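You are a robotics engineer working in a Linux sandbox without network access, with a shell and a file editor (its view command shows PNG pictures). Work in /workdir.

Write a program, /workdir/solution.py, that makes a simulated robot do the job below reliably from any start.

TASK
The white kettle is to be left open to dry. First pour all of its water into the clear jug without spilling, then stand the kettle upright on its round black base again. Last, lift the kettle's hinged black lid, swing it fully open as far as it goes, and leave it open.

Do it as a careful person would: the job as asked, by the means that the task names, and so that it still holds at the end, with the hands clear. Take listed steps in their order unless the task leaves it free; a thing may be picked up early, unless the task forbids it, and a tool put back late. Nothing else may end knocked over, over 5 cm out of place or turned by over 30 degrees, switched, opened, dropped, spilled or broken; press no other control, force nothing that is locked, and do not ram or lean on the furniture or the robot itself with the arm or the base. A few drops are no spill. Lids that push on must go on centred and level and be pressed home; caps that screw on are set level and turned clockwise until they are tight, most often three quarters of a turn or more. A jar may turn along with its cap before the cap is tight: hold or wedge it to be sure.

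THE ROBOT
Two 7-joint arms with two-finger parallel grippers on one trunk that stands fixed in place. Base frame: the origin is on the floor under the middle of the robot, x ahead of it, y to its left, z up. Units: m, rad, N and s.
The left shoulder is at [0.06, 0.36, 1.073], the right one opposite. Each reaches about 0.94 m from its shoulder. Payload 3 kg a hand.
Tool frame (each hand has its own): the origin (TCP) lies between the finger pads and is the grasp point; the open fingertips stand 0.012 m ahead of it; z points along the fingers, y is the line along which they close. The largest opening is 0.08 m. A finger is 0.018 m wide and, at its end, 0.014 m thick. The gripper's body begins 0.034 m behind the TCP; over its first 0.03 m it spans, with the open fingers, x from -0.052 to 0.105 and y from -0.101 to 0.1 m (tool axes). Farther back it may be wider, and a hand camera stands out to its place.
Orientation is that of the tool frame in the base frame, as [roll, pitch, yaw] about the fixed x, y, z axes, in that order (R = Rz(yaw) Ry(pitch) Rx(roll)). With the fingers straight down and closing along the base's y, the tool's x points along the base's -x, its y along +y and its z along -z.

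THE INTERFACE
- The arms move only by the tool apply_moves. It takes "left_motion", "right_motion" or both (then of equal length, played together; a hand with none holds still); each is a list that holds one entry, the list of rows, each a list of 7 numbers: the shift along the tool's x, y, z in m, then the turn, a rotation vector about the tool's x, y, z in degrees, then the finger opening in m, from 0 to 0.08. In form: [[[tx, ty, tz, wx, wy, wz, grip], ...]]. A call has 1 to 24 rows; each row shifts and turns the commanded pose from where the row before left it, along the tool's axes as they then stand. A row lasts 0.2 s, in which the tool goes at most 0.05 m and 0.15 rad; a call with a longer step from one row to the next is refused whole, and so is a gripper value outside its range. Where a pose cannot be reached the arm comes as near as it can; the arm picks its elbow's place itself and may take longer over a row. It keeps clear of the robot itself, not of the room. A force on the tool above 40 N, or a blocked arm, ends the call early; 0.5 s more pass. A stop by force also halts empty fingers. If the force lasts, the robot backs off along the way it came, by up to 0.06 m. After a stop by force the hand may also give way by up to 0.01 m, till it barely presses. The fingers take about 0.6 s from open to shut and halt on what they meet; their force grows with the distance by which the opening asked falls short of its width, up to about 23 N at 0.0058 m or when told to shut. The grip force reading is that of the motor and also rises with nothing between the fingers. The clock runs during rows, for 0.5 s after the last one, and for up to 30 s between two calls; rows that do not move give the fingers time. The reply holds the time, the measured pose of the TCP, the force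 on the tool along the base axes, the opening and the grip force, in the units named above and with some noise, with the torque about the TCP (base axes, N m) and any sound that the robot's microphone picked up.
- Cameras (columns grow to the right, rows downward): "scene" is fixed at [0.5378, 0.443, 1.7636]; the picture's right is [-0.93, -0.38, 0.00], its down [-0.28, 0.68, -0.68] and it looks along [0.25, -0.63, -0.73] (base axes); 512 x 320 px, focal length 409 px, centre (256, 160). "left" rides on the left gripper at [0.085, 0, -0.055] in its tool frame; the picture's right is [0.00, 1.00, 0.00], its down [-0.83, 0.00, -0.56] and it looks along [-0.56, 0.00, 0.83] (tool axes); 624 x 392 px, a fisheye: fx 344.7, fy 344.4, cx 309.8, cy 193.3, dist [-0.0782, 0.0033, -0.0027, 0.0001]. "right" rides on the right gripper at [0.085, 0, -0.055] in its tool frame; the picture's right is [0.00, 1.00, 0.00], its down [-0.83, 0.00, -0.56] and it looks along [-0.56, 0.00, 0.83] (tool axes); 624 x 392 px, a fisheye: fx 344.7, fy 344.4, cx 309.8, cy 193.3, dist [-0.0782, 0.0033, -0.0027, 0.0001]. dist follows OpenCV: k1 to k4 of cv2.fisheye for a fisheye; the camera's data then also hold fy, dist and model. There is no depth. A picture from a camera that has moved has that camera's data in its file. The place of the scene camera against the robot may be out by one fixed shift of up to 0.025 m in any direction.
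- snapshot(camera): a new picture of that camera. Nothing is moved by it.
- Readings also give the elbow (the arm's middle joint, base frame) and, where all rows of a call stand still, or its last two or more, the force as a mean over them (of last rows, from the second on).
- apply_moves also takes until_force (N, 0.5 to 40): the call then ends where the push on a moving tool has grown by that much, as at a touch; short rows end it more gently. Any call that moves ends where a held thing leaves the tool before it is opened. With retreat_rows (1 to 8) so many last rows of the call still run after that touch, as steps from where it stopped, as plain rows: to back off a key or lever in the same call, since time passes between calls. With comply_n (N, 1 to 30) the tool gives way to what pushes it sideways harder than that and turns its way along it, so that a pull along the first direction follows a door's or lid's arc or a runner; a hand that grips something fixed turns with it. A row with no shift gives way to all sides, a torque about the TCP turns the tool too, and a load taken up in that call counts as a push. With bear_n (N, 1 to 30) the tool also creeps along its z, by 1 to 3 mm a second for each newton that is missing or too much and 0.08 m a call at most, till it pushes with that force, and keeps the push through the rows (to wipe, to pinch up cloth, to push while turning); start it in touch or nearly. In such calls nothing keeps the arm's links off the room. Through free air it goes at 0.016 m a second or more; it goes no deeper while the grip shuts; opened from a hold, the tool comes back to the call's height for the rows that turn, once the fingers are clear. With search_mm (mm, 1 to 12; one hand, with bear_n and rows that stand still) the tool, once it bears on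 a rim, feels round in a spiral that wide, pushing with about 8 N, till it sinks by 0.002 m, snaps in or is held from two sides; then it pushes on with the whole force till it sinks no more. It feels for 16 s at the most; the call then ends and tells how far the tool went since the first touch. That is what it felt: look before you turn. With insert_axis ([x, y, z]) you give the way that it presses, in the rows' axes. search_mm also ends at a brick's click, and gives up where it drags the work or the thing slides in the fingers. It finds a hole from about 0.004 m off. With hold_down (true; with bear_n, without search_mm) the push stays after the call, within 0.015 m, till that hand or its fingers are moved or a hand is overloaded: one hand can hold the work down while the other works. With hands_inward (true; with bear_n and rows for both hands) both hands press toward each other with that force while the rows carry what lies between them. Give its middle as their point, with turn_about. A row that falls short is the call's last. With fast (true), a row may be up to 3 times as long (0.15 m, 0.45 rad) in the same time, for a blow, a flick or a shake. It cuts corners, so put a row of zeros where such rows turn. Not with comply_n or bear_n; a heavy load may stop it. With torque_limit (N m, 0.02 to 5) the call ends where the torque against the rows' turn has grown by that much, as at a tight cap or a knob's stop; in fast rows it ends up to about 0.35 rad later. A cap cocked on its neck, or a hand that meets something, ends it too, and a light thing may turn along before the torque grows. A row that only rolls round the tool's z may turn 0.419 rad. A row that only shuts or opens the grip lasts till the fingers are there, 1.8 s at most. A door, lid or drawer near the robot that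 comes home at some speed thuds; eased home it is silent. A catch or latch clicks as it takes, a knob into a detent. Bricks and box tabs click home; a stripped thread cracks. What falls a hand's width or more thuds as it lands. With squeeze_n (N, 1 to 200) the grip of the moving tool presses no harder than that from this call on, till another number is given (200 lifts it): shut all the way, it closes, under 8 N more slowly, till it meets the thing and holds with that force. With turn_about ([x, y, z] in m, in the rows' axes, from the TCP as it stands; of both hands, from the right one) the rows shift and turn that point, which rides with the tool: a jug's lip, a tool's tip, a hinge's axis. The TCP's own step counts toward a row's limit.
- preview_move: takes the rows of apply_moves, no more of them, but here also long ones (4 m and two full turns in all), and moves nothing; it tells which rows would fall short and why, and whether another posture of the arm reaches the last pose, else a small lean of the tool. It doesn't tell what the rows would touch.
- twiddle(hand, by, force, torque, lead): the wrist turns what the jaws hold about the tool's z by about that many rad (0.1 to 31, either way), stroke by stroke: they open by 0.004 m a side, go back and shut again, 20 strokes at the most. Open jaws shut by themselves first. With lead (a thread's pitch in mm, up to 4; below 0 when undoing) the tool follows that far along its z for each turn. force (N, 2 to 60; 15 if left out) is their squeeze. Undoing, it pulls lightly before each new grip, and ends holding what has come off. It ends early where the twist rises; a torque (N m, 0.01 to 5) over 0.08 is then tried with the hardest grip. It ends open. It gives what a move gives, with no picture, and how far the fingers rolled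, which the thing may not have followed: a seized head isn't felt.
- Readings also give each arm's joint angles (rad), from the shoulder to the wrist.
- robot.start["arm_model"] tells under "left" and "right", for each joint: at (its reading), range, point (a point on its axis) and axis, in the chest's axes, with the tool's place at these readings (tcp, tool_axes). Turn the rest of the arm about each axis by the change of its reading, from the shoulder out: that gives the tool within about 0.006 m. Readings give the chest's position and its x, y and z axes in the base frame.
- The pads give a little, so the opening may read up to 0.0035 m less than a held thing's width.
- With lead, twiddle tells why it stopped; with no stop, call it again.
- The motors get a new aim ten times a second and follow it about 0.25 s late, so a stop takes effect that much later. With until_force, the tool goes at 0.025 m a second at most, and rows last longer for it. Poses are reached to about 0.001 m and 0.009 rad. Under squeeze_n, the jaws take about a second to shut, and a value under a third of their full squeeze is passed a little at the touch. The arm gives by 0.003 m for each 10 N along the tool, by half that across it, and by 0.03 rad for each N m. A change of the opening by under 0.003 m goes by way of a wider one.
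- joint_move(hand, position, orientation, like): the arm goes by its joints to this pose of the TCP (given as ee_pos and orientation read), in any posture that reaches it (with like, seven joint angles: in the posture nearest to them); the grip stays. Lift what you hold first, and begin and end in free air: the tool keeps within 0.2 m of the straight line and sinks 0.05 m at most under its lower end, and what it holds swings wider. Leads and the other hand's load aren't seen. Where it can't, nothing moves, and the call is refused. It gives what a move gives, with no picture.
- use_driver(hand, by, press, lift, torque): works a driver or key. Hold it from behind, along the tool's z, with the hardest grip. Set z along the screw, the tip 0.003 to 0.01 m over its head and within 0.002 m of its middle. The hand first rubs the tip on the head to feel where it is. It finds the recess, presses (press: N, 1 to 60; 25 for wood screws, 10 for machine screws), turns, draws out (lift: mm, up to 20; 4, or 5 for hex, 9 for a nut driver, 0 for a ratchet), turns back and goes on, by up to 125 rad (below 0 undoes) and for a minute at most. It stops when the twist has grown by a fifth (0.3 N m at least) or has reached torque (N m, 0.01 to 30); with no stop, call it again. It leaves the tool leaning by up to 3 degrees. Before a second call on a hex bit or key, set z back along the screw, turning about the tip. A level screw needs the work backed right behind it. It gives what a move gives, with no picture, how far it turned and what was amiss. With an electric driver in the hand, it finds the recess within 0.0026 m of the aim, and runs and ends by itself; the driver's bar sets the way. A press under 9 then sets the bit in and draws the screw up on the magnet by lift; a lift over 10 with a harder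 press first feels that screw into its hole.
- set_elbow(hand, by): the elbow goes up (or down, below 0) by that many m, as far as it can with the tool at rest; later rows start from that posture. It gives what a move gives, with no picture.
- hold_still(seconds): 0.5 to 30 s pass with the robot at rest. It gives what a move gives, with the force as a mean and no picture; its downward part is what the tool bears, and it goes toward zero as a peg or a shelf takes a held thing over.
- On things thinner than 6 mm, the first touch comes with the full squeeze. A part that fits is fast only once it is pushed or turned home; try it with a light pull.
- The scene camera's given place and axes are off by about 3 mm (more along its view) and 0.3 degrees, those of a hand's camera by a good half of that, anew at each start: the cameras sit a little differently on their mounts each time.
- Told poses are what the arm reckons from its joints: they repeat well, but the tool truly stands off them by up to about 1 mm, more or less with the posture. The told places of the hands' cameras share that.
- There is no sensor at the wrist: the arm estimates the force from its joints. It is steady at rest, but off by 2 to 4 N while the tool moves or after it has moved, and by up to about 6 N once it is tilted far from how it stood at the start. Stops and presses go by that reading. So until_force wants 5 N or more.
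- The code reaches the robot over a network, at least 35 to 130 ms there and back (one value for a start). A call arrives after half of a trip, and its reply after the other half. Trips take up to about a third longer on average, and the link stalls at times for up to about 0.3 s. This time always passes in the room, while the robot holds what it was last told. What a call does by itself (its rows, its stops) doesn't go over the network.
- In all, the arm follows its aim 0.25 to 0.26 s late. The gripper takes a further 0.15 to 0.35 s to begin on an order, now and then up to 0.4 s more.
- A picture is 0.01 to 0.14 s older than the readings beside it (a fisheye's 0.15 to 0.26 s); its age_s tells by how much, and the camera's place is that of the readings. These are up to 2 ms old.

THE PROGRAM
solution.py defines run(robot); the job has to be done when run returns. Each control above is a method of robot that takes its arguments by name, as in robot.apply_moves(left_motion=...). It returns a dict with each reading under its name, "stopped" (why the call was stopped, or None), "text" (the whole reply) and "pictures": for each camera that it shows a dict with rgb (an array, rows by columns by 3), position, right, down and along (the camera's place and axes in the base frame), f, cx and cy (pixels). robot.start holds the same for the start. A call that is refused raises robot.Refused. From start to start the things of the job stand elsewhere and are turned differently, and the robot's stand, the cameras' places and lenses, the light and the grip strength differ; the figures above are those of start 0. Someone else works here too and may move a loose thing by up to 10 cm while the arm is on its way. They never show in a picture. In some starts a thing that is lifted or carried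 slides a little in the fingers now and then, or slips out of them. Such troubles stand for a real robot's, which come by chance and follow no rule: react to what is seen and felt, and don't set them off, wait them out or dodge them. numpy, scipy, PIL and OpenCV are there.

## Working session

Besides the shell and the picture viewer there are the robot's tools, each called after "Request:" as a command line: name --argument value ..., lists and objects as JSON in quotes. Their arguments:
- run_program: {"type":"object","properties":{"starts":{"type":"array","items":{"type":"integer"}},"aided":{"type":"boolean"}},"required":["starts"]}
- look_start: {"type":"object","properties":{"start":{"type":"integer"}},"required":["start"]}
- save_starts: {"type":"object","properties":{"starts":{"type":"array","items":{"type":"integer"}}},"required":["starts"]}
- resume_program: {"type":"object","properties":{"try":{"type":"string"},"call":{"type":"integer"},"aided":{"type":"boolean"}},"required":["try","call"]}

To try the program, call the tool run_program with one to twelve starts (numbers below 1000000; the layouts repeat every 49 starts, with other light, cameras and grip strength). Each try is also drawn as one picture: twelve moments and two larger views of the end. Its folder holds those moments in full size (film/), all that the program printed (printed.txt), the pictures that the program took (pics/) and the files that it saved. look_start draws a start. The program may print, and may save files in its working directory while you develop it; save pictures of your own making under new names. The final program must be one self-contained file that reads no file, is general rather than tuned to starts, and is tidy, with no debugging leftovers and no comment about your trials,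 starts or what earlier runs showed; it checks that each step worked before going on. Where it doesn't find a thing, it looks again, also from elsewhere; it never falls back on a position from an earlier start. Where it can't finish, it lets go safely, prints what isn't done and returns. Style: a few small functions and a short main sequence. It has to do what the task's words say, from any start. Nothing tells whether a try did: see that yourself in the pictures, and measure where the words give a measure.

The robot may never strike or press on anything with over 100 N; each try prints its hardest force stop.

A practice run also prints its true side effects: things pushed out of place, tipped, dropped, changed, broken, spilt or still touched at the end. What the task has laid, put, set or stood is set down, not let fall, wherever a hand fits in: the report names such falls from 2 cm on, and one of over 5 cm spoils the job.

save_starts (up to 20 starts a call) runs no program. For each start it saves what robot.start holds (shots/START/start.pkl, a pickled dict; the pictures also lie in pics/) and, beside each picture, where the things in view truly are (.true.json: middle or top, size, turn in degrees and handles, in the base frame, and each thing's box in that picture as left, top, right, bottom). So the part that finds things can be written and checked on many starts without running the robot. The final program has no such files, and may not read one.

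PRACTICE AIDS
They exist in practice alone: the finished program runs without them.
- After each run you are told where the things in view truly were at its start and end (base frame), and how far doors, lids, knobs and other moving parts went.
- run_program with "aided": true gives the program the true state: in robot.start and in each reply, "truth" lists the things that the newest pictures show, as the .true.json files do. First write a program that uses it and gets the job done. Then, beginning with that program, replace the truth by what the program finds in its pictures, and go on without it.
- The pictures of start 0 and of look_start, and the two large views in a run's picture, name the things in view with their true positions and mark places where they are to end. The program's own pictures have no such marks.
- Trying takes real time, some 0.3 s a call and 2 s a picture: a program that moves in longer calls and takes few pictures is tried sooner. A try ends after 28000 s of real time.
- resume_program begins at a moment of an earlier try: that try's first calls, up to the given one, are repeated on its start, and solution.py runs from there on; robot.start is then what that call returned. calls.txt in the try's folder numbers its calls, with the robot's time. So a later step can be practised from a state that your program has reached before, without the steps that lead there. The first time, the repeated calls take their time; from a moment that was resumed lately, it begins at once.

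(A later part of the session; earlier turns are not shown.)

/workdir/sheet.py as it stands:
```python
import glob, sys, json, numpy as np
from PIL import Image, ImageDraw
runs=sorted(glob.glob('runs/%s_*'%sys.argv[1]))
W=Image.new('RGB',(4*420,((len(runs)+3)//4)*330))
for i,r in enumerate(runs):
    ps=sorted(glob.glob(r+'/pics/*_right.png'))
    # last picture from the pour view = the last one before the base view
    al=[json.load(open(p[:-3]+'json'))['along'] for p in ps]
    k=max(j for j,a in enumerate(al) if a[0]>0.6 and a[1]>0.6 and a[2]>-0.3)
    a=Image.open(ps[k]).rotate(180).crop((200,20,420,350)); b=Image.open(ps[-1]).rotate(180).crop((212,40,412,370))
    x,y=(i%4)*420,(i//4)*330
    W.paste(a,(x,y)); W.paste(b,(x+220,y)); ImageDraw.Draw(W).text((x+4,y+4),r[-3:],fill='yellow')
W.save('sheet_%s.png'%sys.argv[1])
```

Request:
run_program --starts '[249,250,251,252,253,254,255,256,257,258,259,260]'

```text
start 249: the program ran to its end; ended at 196 s after 87 calls; force stops 0; side effects: none; picture: runs/044_start249/film.png
truly, at the start (base frame, m): kettle middle [0.73, -0.134, 0.914], turned -90.0 degrees; water jug middle [0.861, 0.194, 0.905], turned 57.0 degrees; kettle lid middle [0.731, -0.106, 1.015], turned to -0.0 degrees (shut 0.0, open 82.0)
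truly, at the end (base frame, m): kettle middle [0.713, -0.129, 0.914], turned -122.0 degrees; water jug middle [0.861, 0.194, 0.905], turned 57.0 degrees; kettle lid middle [0.702, -0.147, 1.072], turned to 82.0 degrees (shut 0.0, open 82.0); kettle switch middle [0.619, -0.098, 0.838], turned to 0.0 degrees (shut 0.0, open 14.0); kettle base middle [0.73, -0.102, 0.811], turned -90.0 degrees; mug middle [0.6, 0.08, 0.847], turned -80.0 degrees
truly, parts that move: kettle lid turns from 0 (shut) to 82 (open) degrees: -0 at the start, -0 to 82 on the way, 82 at the end; kettle switch turns from 0 (shut) to 14 (open) degrees: 0 at the start, 0 to 0 on the way, 0 at the end
The water is in the jug, and the kettle stands open on its base.

start 250: the program ran to its end; ended at 194 s after 85 calls; force stops 0; side effects: none; picture: runs/044_start250/film.png
truly, at the start (base frame, m): kettle middle [0.78, -0.183, 0.914], turned -90.0 degrees; water jug middle [0.875, 0.198, 0.905], turned 20.0 degrees; kettle base top [0.78, -0.152, 0.817], turned 180.0 degrees; kettle lid middle [0.781, -0.155, 1.015], turned to -0.0 degrees (shut 0.0, open 82.0)
truly, at the end (base frame, m): kettle middle [0.764, -0.176, 0.914], turned -123.0 degrees; water jug middle [0.875, 0.198, 0.905], turned 21.0 degrees; kettle lid middle [0.753, -0.195, 1.072], turned to 82.0 degrees (shut 0.0, open 82.0); kettle switch middle [0.67, -0.144, 0.838], turned to 0.0 degrees (shut 0.0, open 14.0); kettle base middle [0.78, -0.152, 0.811], turned -90.0 degrees; mug middle [0.65, 0.03, 0.847], turned -80.0 degrees
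truly, parts that move: kettle lid turns from 0 (shut) to 82 (open) degrees: -0 at the start, -0 to 82 on the way, 82 at the end; kettle switch turns from 0 (shut) to 14 (open) degrees: 0 at the start, 0 to 0 on the way, 0 at the end
The water is in the jug, and the kettle stands open on its base.

start 251: the program ran to its end; ended at 191 s after 85 calls; force stops 0; side effects: none; picture: runs/044_start251/film.png
truly, at the start (base frame, m): kettle middle [0.78, -0.184, 0.914], turned -90.0 degrees; water jug middle [0.882, 0.127, 0.905], turned -92.0 degrees; kettle lid middle [0.78, -0.156, 1.015], turned to -0.0 degrees (shut 0.0, open 82.0)
truly, at the end (base frame, m): kettle middle [0.764, -0.178, 0.914], turned -123.0 degrees; water jug middle [0.882, 0.127, 0.905], turned -92.0 degrees; kettle lid middle [0.753, -0.197, 1.072], turned to 82.0 degrees (shut 0.0, open 82.0); kettle switch middle [0.67, -0.146, 0.838], turned to 0.0 degrees (shut 0.0, open 14.0); kettle base middle [0.78, -0.152, 0.811], turned -90.0 degrees; mug middle [0.65, 0.03, 0.847], turned -80.0 degrees
truly, parts that move: kettle lid turns from 0 (shut) to 82 (open) degrees: -0 at the start, -0 to 82 on the way, 82 at the end; kettle switch turns from 0 (shut) to 14 (open) degrees: 0 at the start, 0 to 0 on the way, 0 at the end
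The water is in the jug, and the kettle stands open on its base.

start 252: the program ran to its end; ended at 190 s after 85 calls; force stops 0; side effects: none; picture: runs/044_start252/film.png
truly, at the start (base frame, m): kettle middle [0.78, -0.184, 0.914], turned -90.0 degrees; water jug middle [0.84, 0.108, 0.905], turned 155.0 degrees; kettle base top [0.78, -0.152, 0.817], turned 180.0 degrees; kettle lid middle [0.78, -0.156, 1.015], turned to -0.0 degrees (shut 0.0, open 82.0)
truly, at the end (base frame, m): kettle middle [0.763, -0.177, 0.914], turned -123.0 degrees; water jug middle [0.84, 0.108, 0.905], turned 155.0 degrees; kettle base top [0.78, -0.152, 0.817], turned 180.0 degrees; kettle lid middle [0.752, -0.196, 1.072], turned to 82.0 degrees (shut 0.0, open 82.0); kettle switch middle [0.669, -0.145, 0.838], turned to 0.0 degrees (shut 0.0, open 14.0); kettle base middle [0.78, -0.152, 0.811], turned -90.0 degrees; mug middle [0.65, 0.03, 0.847], turned -80.0 degrees
truly, parts that move: kettle lid turns from 0 (shut) to 82 (open) degrees: -0 at the start, -0 to 82 on the way, 82 at the end; kettle switch turns from 0 (shut) to 14 (open) degrees: 0 at the start, 0 to 0 on the way, 0 at the end
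The water is in the jug, and the kettle stands open on its base.

start 253: the program ran to its end; ended at 187 s after 85 calls; force stops 0; side effects: none; picture: runs/044_start253/film.png
truly, at the start (base frame, m): kettle middle [0.78, -0.183, 0.914], turned -90.0 degrees; water jug middle [0.84, 0.125, 0.905], turned -31.0 degrees; kettle lid middle [0.781, -0.155, 1.015], turned to -0.0 degrees (shut 0.0, open 82.0)
truly, at the end (base frame, m): kettle middle [0.763, -0.176, 0.914], turned -122.0 degrees; water jug middle [0.84, 0.125, 0.905], turned -31.0 degrees; kettle lid middle [0.752, -0.194, 1.072], turned to 82.0 degrees (shut 0.0, open 82.0); kettle switch middle [0.669, -0.144, 0.838], turned to 0.0 degrees (shut 0.0, open 14.0); kettle base middle [0.78, -0.152, 0.811], turned -90.0 degrees; mug middle [0.65, 0.03, 0.847], turned -80.0 degrees
truly, parts that move: kettle lid turns from 0 (shut) to 82 (open) degrees: -0 at the start, -0 to 82 on the way, 82 at the end; kettle switch turns from 0 (shut) to 14 (open) degrees: 0 at the start, 0 to 0 on the way, 0 at the end
The water is in the jug, and the kettle stands open on its base.

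start 254: the program ran to its end; ended at 197 s after 88 calls; force stops 0; side effects: none; picture: runs/044_start254/film.png
truly, at the start (base frame, m): kettle middle [0.78, -0.184, 0.914], turned -90.0 degrees; water jug middle [0.852, 0.189, 0.905], turned -179.0 degrees; kettle lid middle [0.78, -0.156, 1.015], turned to -0.0 degrees (shut 0.0, open 82.0)
truly, at the end (base frame, m): kettle middle [0.764, -0.178, 0.914], turned -122.0 degrees; water jug middle [0.852, 0.189, 0.905], turned -179.0 degrees; kettle lid middle [0.753, -0.197, 1.072], turned to 82.0 degrees (shut 0.0, open 82.0); kettle switch middle [0.669, -0.147, 0.838], turned to 0.0 degrees (shut 0.0, open 14.0); kettle base middle [0.78, -0.152, 0.811], turned -90.0 degrees; mug middle [0.65, 0.03, 0.847], turned -80.0 degrees
truly, parts that move: kettle lid turns from 0 (shut) to 82 (open) degrees: -0 at the start, -0 to 82 on the way, 82 at the end; kettle switch turns from 0 (shut) to 14 (open) degrees: 0 at the start, 0 to 0 on the way, 0 at the end
The water is in the jug, and the kettle stands open on its base.

start 255: the program ran to its end; ended at 190 s after 85 calls; force stops 0; side effects: none; picture: runs/044_start255/film.png
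truly, at the start (base frame, m): kettle middle [0.78, -0.134, 0.914], turned -90.0 degrees; water jug middle [0.855, 0.226, 0.905], turned 8.0 degrees; kettle lid middle [0.781, -0.106, 1.015], turned to -0.0 degrees (shut 0.0, open 82.0)
truly, at the end (base frame, m): kettle middle [0.763, -0.128, 0.914], turned -123.0 degrees; water jug middle [0.855, 0.226, 0.905], turned 8.0 degrees; kettle base top [0.78, -0.102, 0.817], turned 180.0 degrees; kettle lid middle [0.752, -0.147, 1.072], turned to 82.0 degrees (shut 0.0, open 82.0); kettle switch middle [0.669, -0.096, 0.838], turned to 0.0 degrees (shut 0.0, open 14.0); kettle base middle [0.78, -0.102, 0.811], turned -90.0 degrees; mug middle [0.65, 0.08, 0.847], turned -80.0 degrees
truly, parts that move: kettle lid turns from 0 (shut) to 82 (open) degrees: -0 at the start, -0 to 82 on the way, 82 at the end; kettle switch turns from 0 (shut) to 14 (open) degrees: 0 at the start, 0 to 0 on the way, 0 at the end
The water is in the jug, and the kettle stands open on its base.

start 256: the program ran to its end; ended at 190 s after 87 calls; force stops 0; side effects: none; picture: runs/044_start256/film.png
truly, at the start (base frame, m): kettle middle [0.73, -0.183, 0.914], turned -90.0 degrees; water jug middle [0.847, 0.166, 0.905], turned -54.0 degrees; kettle lid middle [0.731, -0.155, 1.015], turned to -0.0 degrees (shut 0.0, open 82.0); mug middle [0.61, 0.16, 0.847], turned -110.0 degrees
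truly, at the end (base frame, m): kettle middle [0.714, -0.175, 0.914], turned -123.0 degrees; water jug middle [0.847, 0.166, 0.905], turned -54.0 degrees; kettle lid middle [0.702, -0.194, 1.072], turned to 82.0 degrees (shut 0.0, open 82.0); kettle switch middle [0.619, -0.144, 0.838], turned to 0.0 degrees (shut 0.0, open 14.0); kettle base middle [0.73, -0.152, 0.811], turned -90.0 degrees; mug middle [0.6, 0.03, 0.847], turned -80.0 degrees; mug middle [0.61, 0.16, 0.847], turned -110.0 degrees
truly, parts that move: kettle lid turns from 0 (shut) to 82 (open) degrees: -0 at the start, -0 to 82 on the way, 82 at the end; kettle switch turns from 0 (shut) to 14 (open) degrees: 0 at the start, 0 to 0 on the way, 0 at the end
The water is in the jug, and the kettle stands open on its base.

start 257: the program ran to its end; ended at 200 s after 88 calls; force stops 0; side effects: none; picture: runs/044_start257/film.png
truly, at the start (base frame, m): kettle middle [0.73, -0.134, 0.914], turned -90.0 degrees; water jug middle [0.824, 0.236, 0.905], turned -106.0 degrees; kettle lid middle [0.731, -0.106, 1.015], turned to -0.0 degrees (shut 0.0, open 82.0)
truly, at the end (base frame, m): kettle middle [0.713, -0.126, 0.914], turned -123.0 degrees; water jug middle [0.824, 0.236, 0.905], turned -106.0 degrees; kettle lid middle [0.702, -0.145, 1.072], turned to 82.0 degrees (shut 0.0, open 82.0); kettle switch middle [0.619, -0.095, 0.838], turned to 0.0 degrees (shut 0.0, open 14.0); kettle base middle [0.73, -0.102, 0.811], turned -90.0 degrees; mug middle [0.6, 0.08, 0.847], turned -80.0 degrees
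truly, parts that move: kettle lid turns from 0 (shut) to 82 (open) degrees: -0 at the start, -0 to 82 on the way, 82 at the end; kettle switch turns from 0 (shut) to 14 (open) degrees: 0 at the start, 0 to 0 on the way, 0 at the end
The water is in the jug, and the kettle stands open on its base.

start 258: the program ran to its end; ended at 199 s after 92 calls; force stops 0; side effects: none; picture: runs/044_start258/film.png
truly, at the start (base frame, m): kettle middle [0.73, -0.134, 0.914], turned -90.0 degrees; water jug middle [0.846, 0.18, 0.905], turned -29.0 degrees; kettle lid middle [0.731, -0.106, 1.015], turned to -0.0 degrees (shut 0.0, open 82.0)
truly, at the end (base frame, m): kettle middle [0.713, -0.127, 0.914], turned -122.0 degrees; water jug middle [0.846, 0.18, 0.905], turned -29.0 degrees; kettle lid middle [0.702, -0.146, 1.072], turned to 82.0 degrees (shut 0.0, open 82.0); kettle switch middle [0.619, -0.096, 0.838], turned to 0.0 degrees (shut 0.0, open 14.0); kettle base middle [0.73, -0.102, 0.811], turned -90.0 degrees; mug middle [0.6, 0.08, 0.847], turned -80.0 degrees
truly, parts that move: kettle lid turns from 0 (shut) to 82 (open) degrees: -0 at the start, -0 to 82 on the way, 82 at the end; kettle switch turns from 0 (shut) to 14 (open) degrees: 0 at the start, 0 to 0 on the way, 0 at the end
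The water is in the jug, and the kettle stands open on its base.

start 259: the program ran to its end; ended at 190 s after 87 calls; force stops 0; side effects: none; picture: runs/044_start259/film.png
truly, at the start (base frame, m): kettle middle [0.73, -0.134, 0.914], turned -90.0 degrees; water jug middle [0.835, 0.263, 0.905], turned -178.0 degrees; kettle lid middle [0.731, -0.106, 1.015], turned to -0.0 degrees (shut 0.0, open 82.0)
truly, at the end (base frame, m): kettle middle [0.714, -0.125, 0.914], turned -122.0 degrees; water jug middle [0.835, 0.263, 0.905], turned -178.0 degrees; kettle lid middle [0.703, -0.144, 1.072], turned to 82.0 degrees (shut 0.0, open 82.0); kettle switch middle [0.619, -0.095, 0.838], turned to 0.0 degrees (shut 0.0, open 14.0); kettle base middle [0.73, -0.102, 0.811], turned -90.0 degrees; mug middle [0.6, 0.08, 0.847], turned -80.0 degrees
truly, parts that move: kettle lid turns from 0 (shut) to 82 (open) degrees: -0 at the start, -0 to 82 on the way, 82 at the end; kettle switch turns from 0 (shut) to 14 (open) degrees: 0 at the start, 0 to 0 on the way, 0 at the end
The water is in the jug, and the kettle stands open on its base.

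start 260: the program ran to its end; ended at 192 s after 89 calls; force stops 0; side effects: none; picture: runs/044_start260/film.png
truly, at the start (base frame, m): kettle middle [0.73, -0.184, 0.914], turned -90.0 degrees; water jug middle [0.789, 0.181, 0.905], turned -116.0 degrees; kettle lid middle [0.73, -0.156, 1.015], turned to -0.0 degrees (shut 0.0, open 82.0)
truly, at the end (base frame, m): kettle middle [0.714, -0.175, 0.914], turned -122.0 degrees; water jug middle [0.789, 0.181, 0.905], turned -116.0 degrees; kettle lid middle [0.703, -0.194, 1.072], turned to 82.0 degrees (shut 0.0, open 82.0); kettle switch middle [0.619, -0.145, 0.838], turned to 0.0 degrees (shut 0.0, open 14.0); kettle base middle [0.73, -0.152, 0.811], turned -90.0 degrees; mug middle [0.6, 0.03, 0.847], turned -80.0 degrees
truly, parts that move: kettle lid turns from 0 (shut) to 82 (open) degrees: -0 at the start, -0 to 82 on the way, 82 at the end; kettle switch turns from 0 (shut) to 14 (open) degrees: 0 at the start, 0 to 0 on the way, 0 at the end
The water is in the jug, and the kettle stands open on its base.
```

```bash
cd /workdir && python sheet.py 044 && ls sheet_044.png
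```

```text
sheet_044.png
```

View /workdir/sheet_044.png

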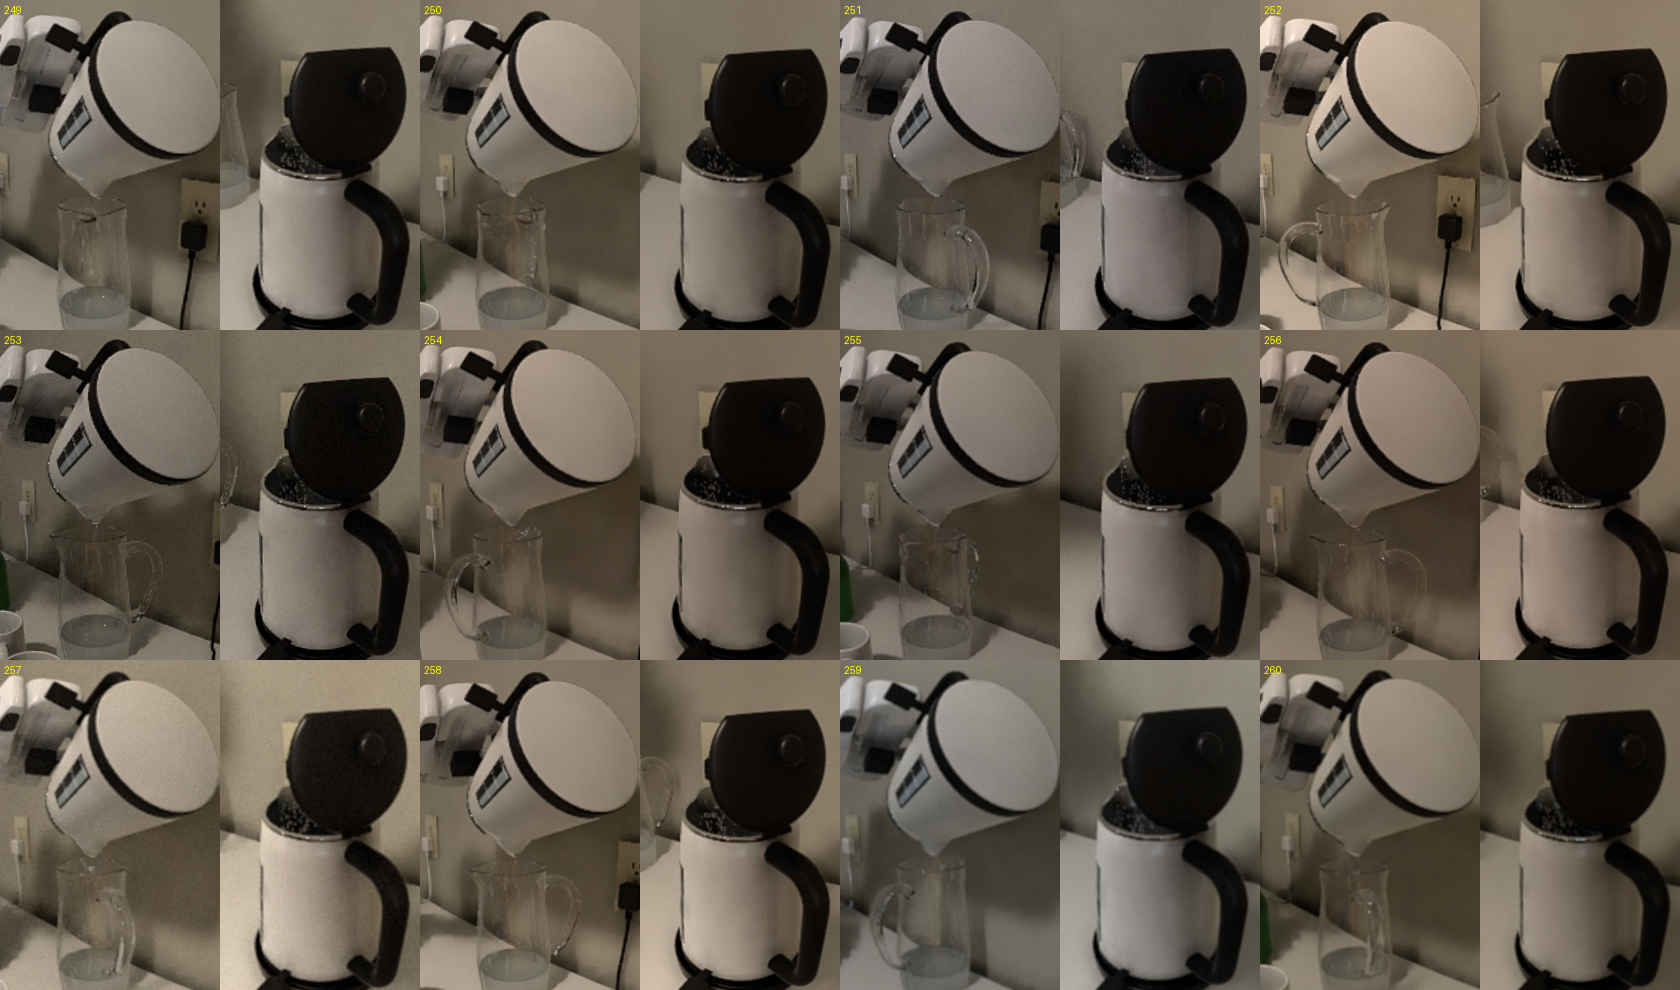

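Request:
run_program --starts '[261,262,263,264,265,266,267,268,269,270,271,272]'

```text
start 261: the program ran to its end; ended at 183 s after 85 calls; force stops 0; side effects: none; picture: runs/045_start261/film.png
truly, at the start (base frame, m): kettle middle [0.73, -0.133, 0.914], turned -90.0 degrees; water jug middle [0.833, 0.173, 0.905], turned -20.0 degrees; kettle lid middle [0.731, -0.105, 1.015], turned to -0.0 degrees (shut 0.0, open 82.0)
truly, at the end (base frame, m): kettle middle [0.713, -0.125, 0.914], turned -123.0 degrees; water jug middle [0.833, 0.173, 0.905], turned -20.0 degrees; kettle lid middle [0.702, -0.144, 1.072], turned to 82.0 degrees (shut 0.0, open 82.0); kettle switch middle [0.619, -0.093, 0.838], turned to 0.0 degrees (shut 0.0, open 14.0); kettle base middle [0.73, -0.102, 0.811], turned -90.0 degrees; mug middle [0.6, 0.08, 0.847], turned -80.0 degrees
truly, parts that move: kettle lid turns from 0 (shut) to 82 (open) degrees: -0 at the start, -0 to 82 on the way, 82 at the end; kettle switch turns from 0 (shut) to 14 (open) degrees: 0 at the start, 0 to 0 on the way, 0 at the end
The water is in the jug, and the kettle stands open on its base.

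start 262: the program ran to its end; ended at 185 s after 87 calls; force stops 0; side effects: none; picture: runs/045_start262/film.png
truly, at the start (base frame, m): kettle middle [0.73, -0.183, 0.914], turned -90.0 degrees; water jug middle [0.802, 0.187, 0.905], turned 178.0 degrees; kettle lid middle [0.731, -0.155, 1.015], turned to -0.0 degrees (shut 0.0, open 82.0)
truly, at the end (base frame, m): kettle middle [0.714, -0.177, 0.914], turned -123.0 degrees; water jug middle [0.802, 0.187, 0.905], turned 178.0 degrees; kettle lid middle [0.703, -0.195, 1.072], turned to 82.0 degrees (shut 0.0, open 82.0); kettle switch middle [0.62, -0.144, 0.838], turned to 0.0 degrees (shut 0.0, open 14.0); kettle base middle [0.73, -0.152, 0.811], turned -90.0 degrees; mug middle [0.6, 0.03, 0.847], turned -80.0 degrees
truly, parts that move: kettle lid turns from 0 (shut) to 82 (open) degrees: -0 at the start, -0 to 82 on the way, 82 at the end; kettle switch turns from 0 (shut) to 14 (open) degrees: 0 at the start, 0 to 0 on the way, 0 at the end
The water is in the jug, and the kettle stands open on its base.

start 263: the program ran to its end; ended at 181 s after 87 calls; force stops 0; side effects: none; picture: runs/045_start263/film.png
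truly, at the start (base frame, m): kettle middle [0.73, -0.133, 0.914], turned -90.0 degrees; water jug middle [0.779, 0.234, 0.905], turned 70.0 degrees; kettle lid middle [0.731, -0.105, 1.015], turned to -0.0 degrees (shut 0.0, open 82.0)
truly, at the end (base frame, m): kettle middle [0.715, -0.128, 0.914], turned -122.0 degrees; water jug middle [0.779, 0.234, 0.905], turned 70.0 degrees; kettle lid middle [0.703, -0.147, 1.072], turned to 82.0 degrees (shut 0.0, open 82.0); kettle switch middle [0.62, -0.097, 0.838], turned to 0.0 degrees (shut 0.0, open 14.0); kettle base middle [0.73, -0.102, 0.811], turned -90.0 degrees; mug middle [0.6, 0.08, 0.847], turned -80.0 degrees
truly, parts that move: kettle lid turns from 0 (shut) to 82 (open) degrees: -0 at the start, -0 to 82 on the way, 82 at the end; kettle switch turns from 0 (shut) to 14 (open) degrees: 0 at the start, 0 to 0 on the way, 0 at the end
The water is in the jug, and the kettle stands open on its base.

start 264: the program ran to its end; ended at 178 s after 85 calls; force stops 0; side effects: none; picture: runs/045_start264/film.png
truly, at the start (base frame, m): kettle middle [0.73, -0.184, 0.914], turned -90.0 degrees; water jug middle [0.811, 0.122, 0.905], turned 102.0 degrees; kettle lid middle [0.73, -0.156, 1.015], turned to -0.0 degrees (shut 0.0, open 82.0)
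truly, at the end (base frame, m): kettle middle [0.714, -0.175, 0.914], turned -123.0 degrees; water jug middle [0.811, 0.122, 0.905], turned 102.0 degrees; kettle lid middle [0.703, -0.194, 1.072], turned to 82.0 degrees (shut 0.0, open 82.0); kettle switch middle [0.62, -0.143, 0.838], turned to 0.0 degrees (shut 0.0, open 14.0); kettle base middle [0.73, -0.152, 0.811], turned -90.0 degrees; mug middle [0.6, 0.03, 0.847], turned -80.0 degrees
truly, parts that move: kettle lid turns from 0 (shut) to 82 (open) degrees: -0 at the start, -0 to 82 on the way, 82 at the end; kettle switch turns from 0 (shut) to 14 (open) degrees: 0 at the start, 0 to 0 on the way, 0 at the end
The water is in the jug, and the kettle stands open on its base.

start 265: the program ran to its end; ended at 184 s after 87 calls; force stops 0; side effects: none; picture: runs/045_start265/film.png
truly, at the start (base frame, m): kettle middle [0.73, -0.184, 0.914], turned -90.0 degrees; water jug middle [0.774, 0.13, 0.905], turned -175.0 degrees; kettle lid middle [0.73, -0.156, 1.015], turned to -0.0 degrees (shut 0.0, open 82.0)
truly, at the end (base frame, m): kettle middle [0.713, -0.177, 0.914], turned -122.0 degrees; water jug middle [0.774, 0.13, 0.905], turned -175.0 degrees; kettle lid middle [0.702, -0.195, 1.072], turned to 82.0 degrees (shut 0.0, open 82.0); kettle switch middle [0.619, -0.145, 0.838], turned to 0.0 degrees (shut 0.0, open 14.0); kettle base middle [0.73, -0.152, 0.811], turned -90.0 degrees; mug middle [0.6, 0.03, 0.847], turned -80.0 degrees
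truly, parts that move: kettle lid turns from 0 (shut) to 82 (open) degrees: -0 at the start, -0 to 82 on the way, 82 at the end; kettle switch turns from 0 (shut) to 14 (open) degrees: 0 at the start, 0 to 0 on the way, 0 at the end
The water is in the jug, and the kettle stands open on its base.

start 266: the program ran to its end; ended at 188 s after 87 calls; force stops 0; side effects: none; picture: runs/045_start266/film.png
truly, at the start (base frame, m): kettle middle [0.73, -0.134, 0.914], turned -90.0 degrees; water jug middle [0.813, 0.244, 0.905], turned -156.0 degrees; kettle lid middle [0.731, -0.106, 1.015], turned to -0.0 degrees (shut 0.0, open 82.0)
truly, at the end (base frame, m): kettle middle [0.713, -0.126, 0.914], turned -123.0 degrees; water jug middle [0.813, 0.244, 0.905], turned -156.0 degrees; kettle lid middle [0.702, -0.145, 1.072], turned to 82.0 degrees (shut 0.0, open 82.0); kettle switch middle [0.619, -0.094, 0.838], turned to 0.0 degrees (shut 0.0, open 14.0); kettle base middle [0.73, -0.102, 0.811], turned -90.0 degrees; mug middle [0.6, 0.08, 0.847], turned -80.0 degrees
truly, parts that move: kettle lid turns from 0 (shut) to 82 (open) degrees: -0 at the start, -0 to 82 on the way, 82 at the end; kettle switch turns from 0 (shut) to 14 (open) degrees: 0 at the start, 0 to 0 on the way, 0 at the end
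The water is in the jug, and the kettle stands open on its base.

start 267: the program ran to its end; ended at 185 s after 87 calls; force stops 0; side effects: none; picture: runs/045_start267/film.png
truly, at the start (base frame, m): kettle middle [0.78, -0.134, 0.914], turned -90.0 degrees; water jug middle [0.815, 0.162, 0.905], turned -104.0 degrees; kettle lid middle [0.781, -0.106, 1.015], turned to -0.0 degrees (shut 0.0, open 82.0)
truly, at the end (base frame, m): kettle middle [0.761, -0.13, 0.914], turned -122.0 degrees; water jug middle [0.815, 0.162, 0.905], turned -104.0 degrees; kettle lid middle [0.75, -0.149, 1.072], turned to 82.0 degrees (shut 0.0, open 82.0); kettle switch middle [0.666, -0.099, 0.838], turned to 0.0 degrees (shut 0.0, open 14.0); kettle base middle [0.78, -0.102, 0.811], turned -90.0 degrees; mug middle [0.65, 0.08, 0.847], turned -80.0 degrees
truly, parts that move: kettle lid turns from 0 (shut) to 82 (open) degrees: -0 at the start, -0 to 82 on the way, 82 at the end; kettle switch turns from 0 (shut) to 14 (open) degrees: 0 at the start, 0 to 0 on the way, 0 at the end
The water is in the jug, and the kettle stands open on its base.

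start 268: the program ran to its end; ended at 182 s after 87 calls; force stops 0; side effects: none; picture: runs/045_start268/film.png
truly, at the start (base frame, m): kettle middle [0.73, -0.183, 0.914], turned -90.0 degrees; water jug middle [0.808, 0.187, 0.905], turned 177.0 degrees; kettle base top [0.73, -0.152, 0.817], turned 180.0 degrees; kettle lid middle [0.731, -0.155, 1.015], turned to -0.0 degrees (shut 0.0, open 82.0)
truly, at the end (base frame, m): kettle middle [0.713, -0.178, 0.914], turned -123.0 degrees; water jug middle [0.808, 0.187, 0.905], turned 177.0 degrees; kettle lid middle [0.702, -0.196, 1.072], turned to 82.0 degrees (shut 0.0, open 82.0); kettle switch middle [0.619, -0.146, 0.838], turned to 0.0 degrees (shut 0.0, open 14.0); kettle base middle [0.73, -0.152, 0.811], turned -90.0 degrees; mug middle [0.6, 0.03, 0.847], turned -80.0 degrees
truly, parts that move: kettle lid turns from 0 (shut) to 82 (open) degrees: -0 at the start, -0 to 82 on the way, 82 at the end; kettle switch turns from 0 (shut) to 14 (open) degrees: 0 at the start, 0 to 0 on the way, 0 at the end
The water is in the jug, and the kettle stands open on its base.

start 269: the program ran to its end; ended at 178 s after 85 calls; force stops 0; side effects: none; picture: runs/045_start269/film.png
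truly, at the start (base frame, m): kettle middle [0.78, -0.134, 0.914], turned -90.0 degrees; water jug middle [0.851, 0.131, 0.905], turned -1.0 degrees; kettle lid middle [0.781, -0.106, 1.015], turned to -0.0 degrees (shut 0.0, open 82.0)
truly, at the end (base frame, m): kettle middle [0.765, -0.127, 0.914], turned -123.0 degrees; water jug middle [0.851, 0.131, 0.905], turned -1.0 degrees; kettle lid middle [0.754, -0.145, 1.072], turned to 82.0 degrees (shut 0.0, open 82.0); kettle switch middle [0.671, -0.095, 0.838], turned to 0.0 degrees (shut 0.0, open 14.0); kettle base middle [0.78, -0.102, 0.811], turned -90.0 degrees; mug middle [0.65, 0.08, 0.847], turned -80.0 degrees
truly, parts that move: kettle lid turns from 0 (shut) to 82 (open) degrees: -0 at the start, -0 to 82 on the way, 82 at the end; kettle switch turns from 0 (shut) to 14 (open) degrees: 0 at the start, 0 to 0 on the way, 0 at the end
The water is in the jug, and the kettle stands open on its base.

start 270: the program ran to its end; ended at 179 s after 85 calls; force stops 0; side effects: none; picture: runs/045_start270/film.png
truly, at the start (base frame, m): kettle middle [0.78, -0.234, 0.914], turned -90.0 degrees; water jug middle [0.847, 0.105, 0.905], turned -61.0 degrees; kettle lid middle [0.78, -0.206, 1.015], turned to -0.0 degrees (shut 0.0, open 82.0)
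truly, at the end (base frame, m): kettle middle [0.764, -0.227, 0.914], turned -123.0 degrees; water jug middle [0.847, 0.105, 0.905], turned -61.0 degrees; kettle lid middle [0.752, -0.246, 1.072], turned to 82.0 degrees (shut 0.0, open 82.0); kettle switch middle [0.669, -0.195, 0.838], turned to 0.0 degrees (shut 0.0, open 14.0); kettle base middle [0.78, -0.202, 0.811], turned -90.0 degrees; mug middle [0.65, -0.02, 0.847], turned -80.0 degrees
truly, parts that move: kettle lid turns from 0 (shut) to 82 (open) degrees: -0 at the start, -0 to 82 on the way, 82 at the end; kettle switch turns from 0 (shut) to 14 (open) degrees: 0 at the start, 0 to 0 on the way, 0 at the end
The water is in the jug, and the kettle stands open on its base.

start 271: the program ran to its end; ended at 181 s after 85 calls; force stops 0; side effects: none; picture: runs/045_start271/film.png
truly, at the start (base frame, m): kettle middle [0.73, -0.183, 0.914], turned -90.0 degrees; water jug middle [0.812, 0.129, 0.905], turned 150.0 degrees; kettle lid middle [0.731, -0.155, 1.015], turned to -0.0 degrees (shut 0.0, open 82.0)
truly, at the end (base frame, m): kettle middle [0.712, -0.179, 0.914], turned -123.0 degrees; water jug middle [0.812, 0.129, 0.905], turned 150.0 degrees; kettle lid middle [0.7, -0.198, 1.072], turned to 82.0 degrees (shut 0.0, open 82.0); kettle switch middle [0.617, -0.147, 0.838], turned to 0.0 degrees (shut 0.0, open 14.0); kettle base middle [0.73, -0.152, 0.811], turned -90.0 degrees; mug middle [0.6, 0.03, 0.847], turned -80.0 degrees
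truly, parts that move: kettle lid turns from 0 (shut) to 82 (open) degrees: -0 at the start, -0 to 82 on the way, 82 at the end; kettle switch turns from 0 (shut) to 14 (open) degrees: 0 at the start, 0 to 0 on the way, 0 at the end
The water is in the jug, and the kettle stands open on its base.

start 272: the program ran to its end; ended at 181 s after 85 calls; force stops 0; side effects: none; picture: runs/045_start272/film.png
truly, at the start (base frame, m): kettle middle [0.73, -0.183, 0.914], turned -90.0 degrees; water jug middle [0.816, 0.176, 0.905], turned -53.0 degrees; kettle lid middle [0.731, -0.155, 1.015], turned to -0.0 degrees (shut 0.0, open 82.0)
truly, at the end (base frame, m): kettle middle [0.715, -0.176, 0.914], turned -123.0 degrees; water jug middle [0.816, 0.176, 0.905], turned -53.0 degrees; kettle lid middle [0.704, -0.194, 1.072], turned to 82.0 degrees (shut 0.0, open 82.0); kettle switch middle [0.621, -0.143, 0.838], turned to 0.0 degrees (shut 0.0, open 14.0); kettle base middle [0.73, -0.152, 0.811], turned -90.0 degrees; mug middle [0.6, 0.03, 0.847], turned -80.0 degrees
truly, parts that move: kettle lid turns from 0 (shut) to 82 (open) degrees: -0 at the start, -0 to 82 on the way, 82 at the end; kettle switch turns from 0 (shut) to 14 (open) degrees: 0 at the start, 0 to 0 on the way, 0 at the end
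The water is in the jug, and the kettle stands open on its base.
```

```bash
cd /workdir && cat fin/p1.py fin/p2.py
```

```text
"""Pour the kettle's water into the jug, stand the kettle on its base and leave its lid open.

The right hand turns the kettle, watches while the left hand pours, and opens the lid. Things are
found by fitting their outlines to the pictures. Poses are 4 x 4 matrices, angles are in degrees.
"""
from functools import partial

import cv2
import numpy as np
from scipy.interpolate import CubicSpline
from scipy.ndimage import map_coordinates
from scipy.spatial.transform import Rotation

inv = np.linalg.inv
X, Y, Z = np.eye(3)


def unit(v):
    return v / (np.linalg.norm(v, axis=-1, keepdims=True) + 1e-12)


def dot(a, b):
    return (a * b).sum(-1)


def pose(place=(0, 0, 0), axes=np.eye(3)):
    m = np.eye(4)
    m[:3, :3], m[:3, 3] = axes, place
    return m


def turn(axis, degrees):
    return pose(axes=Rotation.from_rotvec(axis * np.radians(degrees)).as_matrix())


def twist(m):
    """Shift and rotation vector of a pose."""
    return np.r_[m[:3, 3], Rotation.from_matrix(m[:3, :3]).as_rotvec()]


def untwist(v):
    return pose(v[:3], Rotation.from_rotvec(v[3:6]).as_matrix())


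def blend(a, b, t):
    return a @ untwist(t * twist(inv(a) @ b))


def apply(m, points):
    return points @ m[:3, :3].T + m[:3, 3]


def heading(m):
    return np.degrees(np.arctan2(-m[0, 1], m[1, 1]))


def tilt(m):
    return np.degrees(np.arccos(np.clip(m[2, 2], -1, 1)))


def stand(place, towards, tipped=0):
    return pose(place) @ turn(Z, towards) @ turn(Y, tipped)


class Picture:
    """A camera's picture as log brightness and as tint, to be read at points of the room."""

    def __init__(self, data, mount_error=np.zeros(3)):
        self.data, self.f = data, data["f"]
        self.axes = np.array([data["right"], data["down"], data["along"]], float)
        self.eye = data["position"] + mount_error @ self.axes
        rgb = np.float32(data["rgb"]) + 8
        self.light = np.log(cv2.GaussianBlur(rgb.mean(2), (0, 0), 0.7))
        self.redness = cv2.GaussianBlur(np.log(rgb[..., 0] / rgb[..., 1:].mean(2)), (0, 0), 1.5)

    def pixels(self, points):
        x, y, z = np.moveaxis((points - self.eye) @ self.axes.T, -1, 0)
        if self.data.get("model") == "fisheye":
            r = np.hypot(x, y) + 1e-9
            a = np.minimum(np.arctan2(r, z), 1.4)
            scale = a * np.polyval([*self.data["dist"][::-1], 1], a * a) / r
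        else:
            scale = 1 / np.maximum(z, 1e-3)
        return (self.data["cx"] + self.f * x * scale,
                self.data["cy"] + self.data.get("fy", self.f) * y * scale)

    def read(self, layer, points):
        """The layer's values at these points; NaN outside the picture."""
        u, v = self.pixels(points)
        return map_coordinates(layer, [v, u], order=1, cval=np.nan)

    def rise(self, layer, rows, places, start, end, full):
        """For an outline put at each of the places: by how much, as a share of 'full', the layer
        rises across it on average."""
        a, b = (self.read(layer, rows[:, :3] + s * rows[:, 3:] + places[:, None]) for s in (start, end))
        return np.nan_to_num(np.clip((b - a) / full, -1, 1)).sum(1) / max(1, len(rows))


# The things' shapes. The kettle's frame has its origin on the counter under the seated kettle,
# x towards the spout and z up; the jug's frame has its origin under the middle of the jug.
LIP = np.array([0.076, 0, 0.209])
HINGE = np.array([-0.062, 0, 0.215])
KNOB = np.array([0.013, 0, 0.238])
TOP_BAR = np.array([-0.088, 0, 0.1945])
HANDLE = CubicSpline(np.linspace(0, 1, 11), 1e-3 * np.array([
    [-67.6, 0, 193.6], [-85.5, 0, 195.1], [-101.4, 0, 194.2], [-113.6, 0, 186.3],
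    [-120.5, 0, 172.4], [-122.8, 0, 145.5], [-124.6, 0, 114.3], [-125.7, 0, 86.1],
    [-119.9, 0, 70.4], [-108.7, 0, 61.4], [-87.4, 0, 54.4]]))
PAD_EDGES = 1e-3 * np.array([  # of an open finger, in the tool's frame
    [(9, 38.9, 9.5), (9, 49.3, 9.8)], [(9, 49.3, 9.8), (9, 49.4, -6.9)],
    [(9, 47.4, -6.3), (-9, 48.5, -5.2)], [(-9, 48.5, -5.2), (-9, 40.6, -5)]])
PAD_MIDDLE = 0.001
JUG_RIM = 0.209
JUG_FLOOR = 0.0175
CIRCLE = np.array([[np.cos(a), np.sin(a), 0] for a in np.linspace(0, 2 * np.pi, 48, endpoint=False)])


def hinged(angle):
    return pose(HINGE) @ turn(Y, -angle) @ pose(-HINGE)


# An outline, as seen from an eye, is a list of rows: a point, and the way from dark to light there.
def ring(eye, radius, height, side=0, way=1):
    """A level circle: all of it, its near side (1) or its far side (-1); light outside for way 1."""
    points = radius * CIRCLE + height * Z
    view = unit(eye - points)
    out = unit(np.cross(np.cross(Z, CIRCLE), view))
    if side:
        out *= np.sign(out[:, 2:]) * way
        return np.c_[points, out][side * dot(CIRCLE, view) > 0.1]
    return np.c_[points, out * np.sign(dot(out, CIRCLE))[:, None] * way]


def lens(eye, middle, radius, half_height):
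    """A flattened ball."""
    radii = np.array([radius, radius, half_height])
    e = (eye - middle) / radii
    u = unit(np.cross(e, Z + 0.01 * X))
    round_it = CIRCLE[:, :1] * u + CIRCLE[:, 1:2] * unit(np.cross(e, u))
    p = e / dot(e, e) + np.sqrt(1 - 1 / dot(e, e)) * round_it
    return np.c_[middle + radii * p, unit(p / radii)]


def placed(outline, where, eye):
    """The outline of a thing that has this pose."""
    rows = outline(apply(inv(where), eye))
    return np.c_[apply(where, rows[:, :3]), rows[:, 3:] @ where[:3, :3].T]


def unhidden(eye, *parts):
    """The rows of the kettle's outline that neither its body nor its handle hides."""
    rows = np.vstack(parts)
    p, d = rows[:, :3], eye - rows[:, :3]
    ends = np.sort((np.array([0.016, 0.21]) - p[:, 2:]) / (d[:, 2:] + 1e-9))
    t = np.clip(-dot(p[:, :2], d[:, :2]) / dot(d[:, :2], d[:, :2]), *ends.T)
    q = p + t[:, None] * d
    in_body = np.hypot(q[:, 0], q[:, 1]) < np.interp(q[:, 2], [0.016, 0.21], [0.077, 0.059])
    to_handle = np.cross(unit(d)[:, None], HANDLE(np.linspace(0, 1, 41)) - eye)
    on_handle = np.linalg.norm(to_handle, axis=2).min(1) < 0.0098
    return rows[~(in_body & (t > 0) & (t < 1) | on_handle)]


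def handle_outline(eye):
    t = np.linspace(0, 1, 41)
    middle, radius = HANDLE(t), np.interp(t, [0.3, 0.75], [0.0114, 0.0105])[:, None]
    out = unit(np.cross(HANDLE(t, 1), eye - middle))
    return np.vstack([np.c_[middle + radius * n, n] for n in (out, -out)])


def lid_outline(eye):
    """The lid without its hinge and its straight front, and the top of its knob."""
    lid, knob = lens(eye, 0.2142 * Z, 0.0593, 0.008), lens(eye, KNOB, 0.0114, 0.004)[::4]
    return np.vstack([lid[(lid[:, 0] > -0.053) & (lid[:, 0] < 0.04)], knob[knob[:, 5] > -0.5]])


def band_top(eye):
    return ring(eye, 0.0786, 0.0323, 1, 1)


def base_front(eye):
    return ring(eye, 0.0898, 0.0015, 1, -1)


def base_outline(eye):
    return np.vstack([base_front(eye), ring(eye, 0.0898, 0.022, -1, 1)])


def round_outline(eye):
    """The black parts of the seated kettle that look alike however it is turned."""
    return unhidden(eye, lens(eye, 0.2142 * Z, 0.0593, 0.008), band_top(eye), base_outline(eye))[::2]


def body_outline(eye):
    return unhidden(eye, handle_outline(eye), band_top(eye))


def standing_outline(eye, lid=0):
    return unhidden(eye, handle_outline(eye), placed(lid_outline, hinged(lid), eye), band_top(eye))


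def lifted_outline(eye):
    return unhidden(eye, handle_outline(eye), band_top(eye), ring(eye, 0.0766, 0.0171, 1, -1))


def pads_outline(eye):
    a, b = PAD_EDGES[:, :1], PAD_EDGES[:, 1:]
    points = a + np.linspace(0.15, 0.85, 8)[:, None] * (b - a)
    rows = np.concatenate([points, unit(np.cross(b - a, points - eye))], -1).reshape(-1, 6)
    return np.vstack([rows, rows * (1, -1, 1, 1, -1, 1)])


def grid(x, y, z, step):
    """Shifts of up to x, y and z either way."""
    axes = [np.arange(-round(r / step), round(r / step) + 1) * step for r in (x, y, z)]
    return np.stack(np.meshgrid(*axes), -1).reshape(-1, 3)


def search(pictures, outline, guesses, shifts, gap):
    """The pose, among the guesses under the shifts, whose outline best parts black from light."""
    best, best_score = None, -np.inf
    for guess in guesses:
        score = 0
        for picture in pictures:
            rows = placed(outline, guess, picture.eye)
            score = score + picture.rise(picture.light, rows, shifts, -gap, gap, 0.6)
        if score.max() > best_score:
            best, best_score = pose(shifts[score.argmax()]) @ guess, score.max()
    return best


def edges(picture, where, rows, reach):
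    """How far off each row the nearest strong edge lies, in steps of about a pixel; whether there is
    one; the length of a step; whether the row is in the picture."""
    distance = np.linalg.norm(apply(where, rows[:, :3]) - picture.eye, axis=1)
    step = np.maximum(distance / picture.f, 0.0007)
    s = np.arange(-reach - 1.5, reach + 1.6, 0.5)
    points = rows[:, None, :3] + (step[:, None] * s)[..., None] * rows[:, None, 3:]
    light = picture.read(picture.light, apply(where, points))
    strong = np.nan_to_num(light[:, 6:] - light[:, :-6]) > 0.25
    slope = np.nan_to_num(np.exp(light[:, 4:-2]) - np.exp(light[:, 2:-4])) * strong
    slope = np.maximum(slope, 0) * np.exp(-0.5 * (s[3:-3] / reach) ** 2)
    peak = slope.argmax(1)
    near = slope * (np.abs(np.arange(slope.shape[1]) - peak[:, None]) <= 2)
    found = (slope.max(1) > 0) & (peak > 0) & (peak < slope.shape[1] - 1)
    return near @ s[3:-3] / (near.sum(1) + 1e-9), found, step, np.isfinite(light[:, len(s) // 2])


def refine(picture, outline, where, expected, spread, about=np.zeros(3)):
    """Pull a pose onto the picture's edges. 'spread' tells how far it may shift and turn, round the
    point 'about', from what is expected. Gives the pose and the share of its outline on an edge."""
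    pivot, stiff = pose(about), np.diag(1 / np.square(spread))
    for reach in (9, 7, 5, 4, 3, 3):
        rows = outline(apply(inv(where), picture.eye))
        off, found, step, _ = edges(picture, where, rows, reach)
        slope = np.c_[rows[:, 3:], np.cross(rows[:, :3] - about, rows[:, 3:])] / step[:, None]
        so_far, move = twist(inv(expected @ pivot) @ where @ pivot), np.zeros(6)
        for _ in range(5):
            weighted = slope.T * 0.3 * found / (1 + (2 * (off - slope @ move) / reach) ** 2) ** 2
            move = np.linalg.solve(weighted @ slope + stiff, weighted @ off - stiff @ so_far)
        where = where @ pivot @ untwist(move) @ inv(pivot)
    off, found, _, in_view = edges(picture, where, outline(apply(inv(where), picture.eye)), 3)
    return where, np.sum(found & (np.abs(off) < 1.5)) / max(in_view.sum(), 0.6 * len(off), 1)


def best_fit(picture, outline, guesses, spread, least, expected=None, about=np.zeros(3)):
    """The best of the refined guesses; None if less than 'least' of its outline lies on edges."""
    fits = [refine(picture, outline, g, g if expected is None else expected, spread, about)
            for g in guesses]
    where, share = max(fits, key=lambda fit: fit[1])
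    return where if share >= least else None


def mount_error(picture, tool):
    """How far a hand's camera sits from its told place, in its own axes, as the open fingers show."""
    near = search([picture], pads_outline, [tool], grid(0.008, 0.008, 0.008, 0.002), 0.001)
    seen = best_fit(picture, pads_outline, [near], (0.005, 0.005, 0.005, 1e-4, 1e-4, 1e-4), 0.6, tool)
    return np.zeros(3) if seen is None else picture.axes @ (tool - seen)[:3, 3]


def kettle_anywhere(pictures):
    """A rough pose of the kettle on its base, from pictures taken at different places."""
    anchors = [pose((x, y, 0.8)) for x in (0.6, 0.87) for y in (-0.54, -0.27, 0, 0.27, 0.54)]
    rough = search(pictures, round_outline, anchors, grid(0.135, 0.135, 0.12, 0.015), 0.009)
    rough = search(pictures, round_outline, [rough], grid(0.02, 0.02, 0.02, 0.005), 0.005)
    turned = [rough @ turn(Z, a) for a in range(0, 360, 5)]
    return search(pictures, standing_outline, turned, grid(0.005, 0.005, 0.005, 0.005), 0.005)


def standing_kettle(picture, guess, outline=standing_outline):
    """The upright kettle, up to 0.13 m from the guess."""
    turned = [guess @ turn(Z, a) for a in range(-40, 41, 8)]
    far = search([picture], outline, turned, grid(0.13, 0.13, 0.024, 0.008), 0.006)
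    return best_fit(picture, outline, [guess, far], (0.02, 0.02, 0.01, 0.02, 0.02, 0.3), 0.6)


def kettle_still_there(picture, kettle, lid):
    """The kettle as a hand sees it just before it grips."""
    outline = partial(standing_outline, lid=lid)
    near = search([picture], outline, [kettle], grid(0.009, 0.009, 0.006, 0.003), 0.003)
    spread = (0.006, 0.006, 0.003, 0.003, 0.003, 0.02)
    return best_fit(picture, outline, [kettle, near], spread, 0.55, kettle)


def held_kettle(picture, expected, outline):
    """The kettle in the hand, where it can swing and slide a little at its top bar."""
    bar = pose(TOP_BAR)
    swung = [expected @ bar @ turn(Y, a) @ turn(X, b) @ inv(bar)
             for a in np.arange(-36, 37, 1.5) for b in range(-9, 10, 3)]
    far = search([picture], outline, swung, grid(0.008, 0.008, 0.004, 0.004), 0.004)
    spread = (0.005, 0.003, 0.002, 0.06, 0.2, 0.05)
    return best_fit(picture, outline, [expected, far], spread, 0.55, expected, TOP_BAR)


def base_near(picture, guess, outline=base_outline):
    """The base's place on the counter, up to 0.13 m from the guess."""
    far = search([picture], outline, [pose(guess)], grid(0.13, 0.13, 0, 0.004), 0.004)
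    found = best_fit(picture, outline, [pose(guess), far], (0.02, 0.02, 0.004, 1e-3, 1e-3, 1e-3), 0.6)
    return None if found is None else found[:3, 3]


def lid_angle(picture, kettle):
    """How many degrees the lid stands open."""
    lids = [kettle @ hinged(a) for a in range(0, 95)]
    return tilt(inv(kettle) @ search([picture], lid_outline, lids, np.zeros((1, 3)), 0.003))


def jug_score(picture, middle, shifts, level):
    """How well the jug shows at each place: the edges of its foot and of its floor or water, which
    is bluish, and its rim, which is a thin dark line."""
    eye, places = picture.eye - middle, middle + shifts
    disc, rim = ring(eye, 0.0545, level), ring(eye, 0.049, JUG_RIM)
    lines = np.vstack([disc, ring(eye, 0.056, 0.001, 1, -1)])
    signs = [picture.rise(picture.light, lines, places, -0.0025, 0.0025, 0.1),
             picture.rise(picture.redness, disc[::2], places, -0.008, 0.012, 0.04),
             sum(picture.rise(picture.light, rim, places, 0, s, 0.1) for s in (-0.004, 0.004)) / 2]
    return np.cbrt(np.prod(np.maximum(signs, 0.03), axis=0))


def jug_near(picture, guess, reach, level, least=0.41):
    """The jug's place within reach of the guess, with its water at this level."""
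    for shifts in (grid(reach, reach, 0, 0.003), grid(0.003, 0.003, 0, 0.001)):
        score = jug_score(picture, guess, shifts, level)
        guess = guess + shifts[score.argmax()]
    return guess if score.max() > least else None


def water_level(picture, jug):
    """The height of the bluish disc in the jug."""
    levels = np.arange(0.008, 0.12, 0.001)
    disc = ring(picture.eye - jug, 0.055, 0.03)
    places = jug + (levels[:, None] - 0.03) * Z
    score = (picture.rise(picture.light, disc, places, -0.002, 0.002, 0.15)
             + picture.rise(picture.redness, disc, places, -0.004, 0.004, 0.04))
    return levels[score.argmax()]
```

```bash
cd /workdir && md5sum solution.py final_v4.py runs/045_start272/solution.py && ls runs | tail -3 && python sheet.py 045 && cat runs/04[45]_*/printed.txt | sort | uniq -c
```

```text
2deffd4c44320b46cde844b7695c8430  solution.py
2deffd4c44320b46cde844b7695c8430  final_v4.py
2deffd4c44320b46cde844b7695c8430  runs/045_start272/solution.py
045_start270
045_start271
045_start272
     24 The water is in the jug, and the kettle stands open on its base.
```

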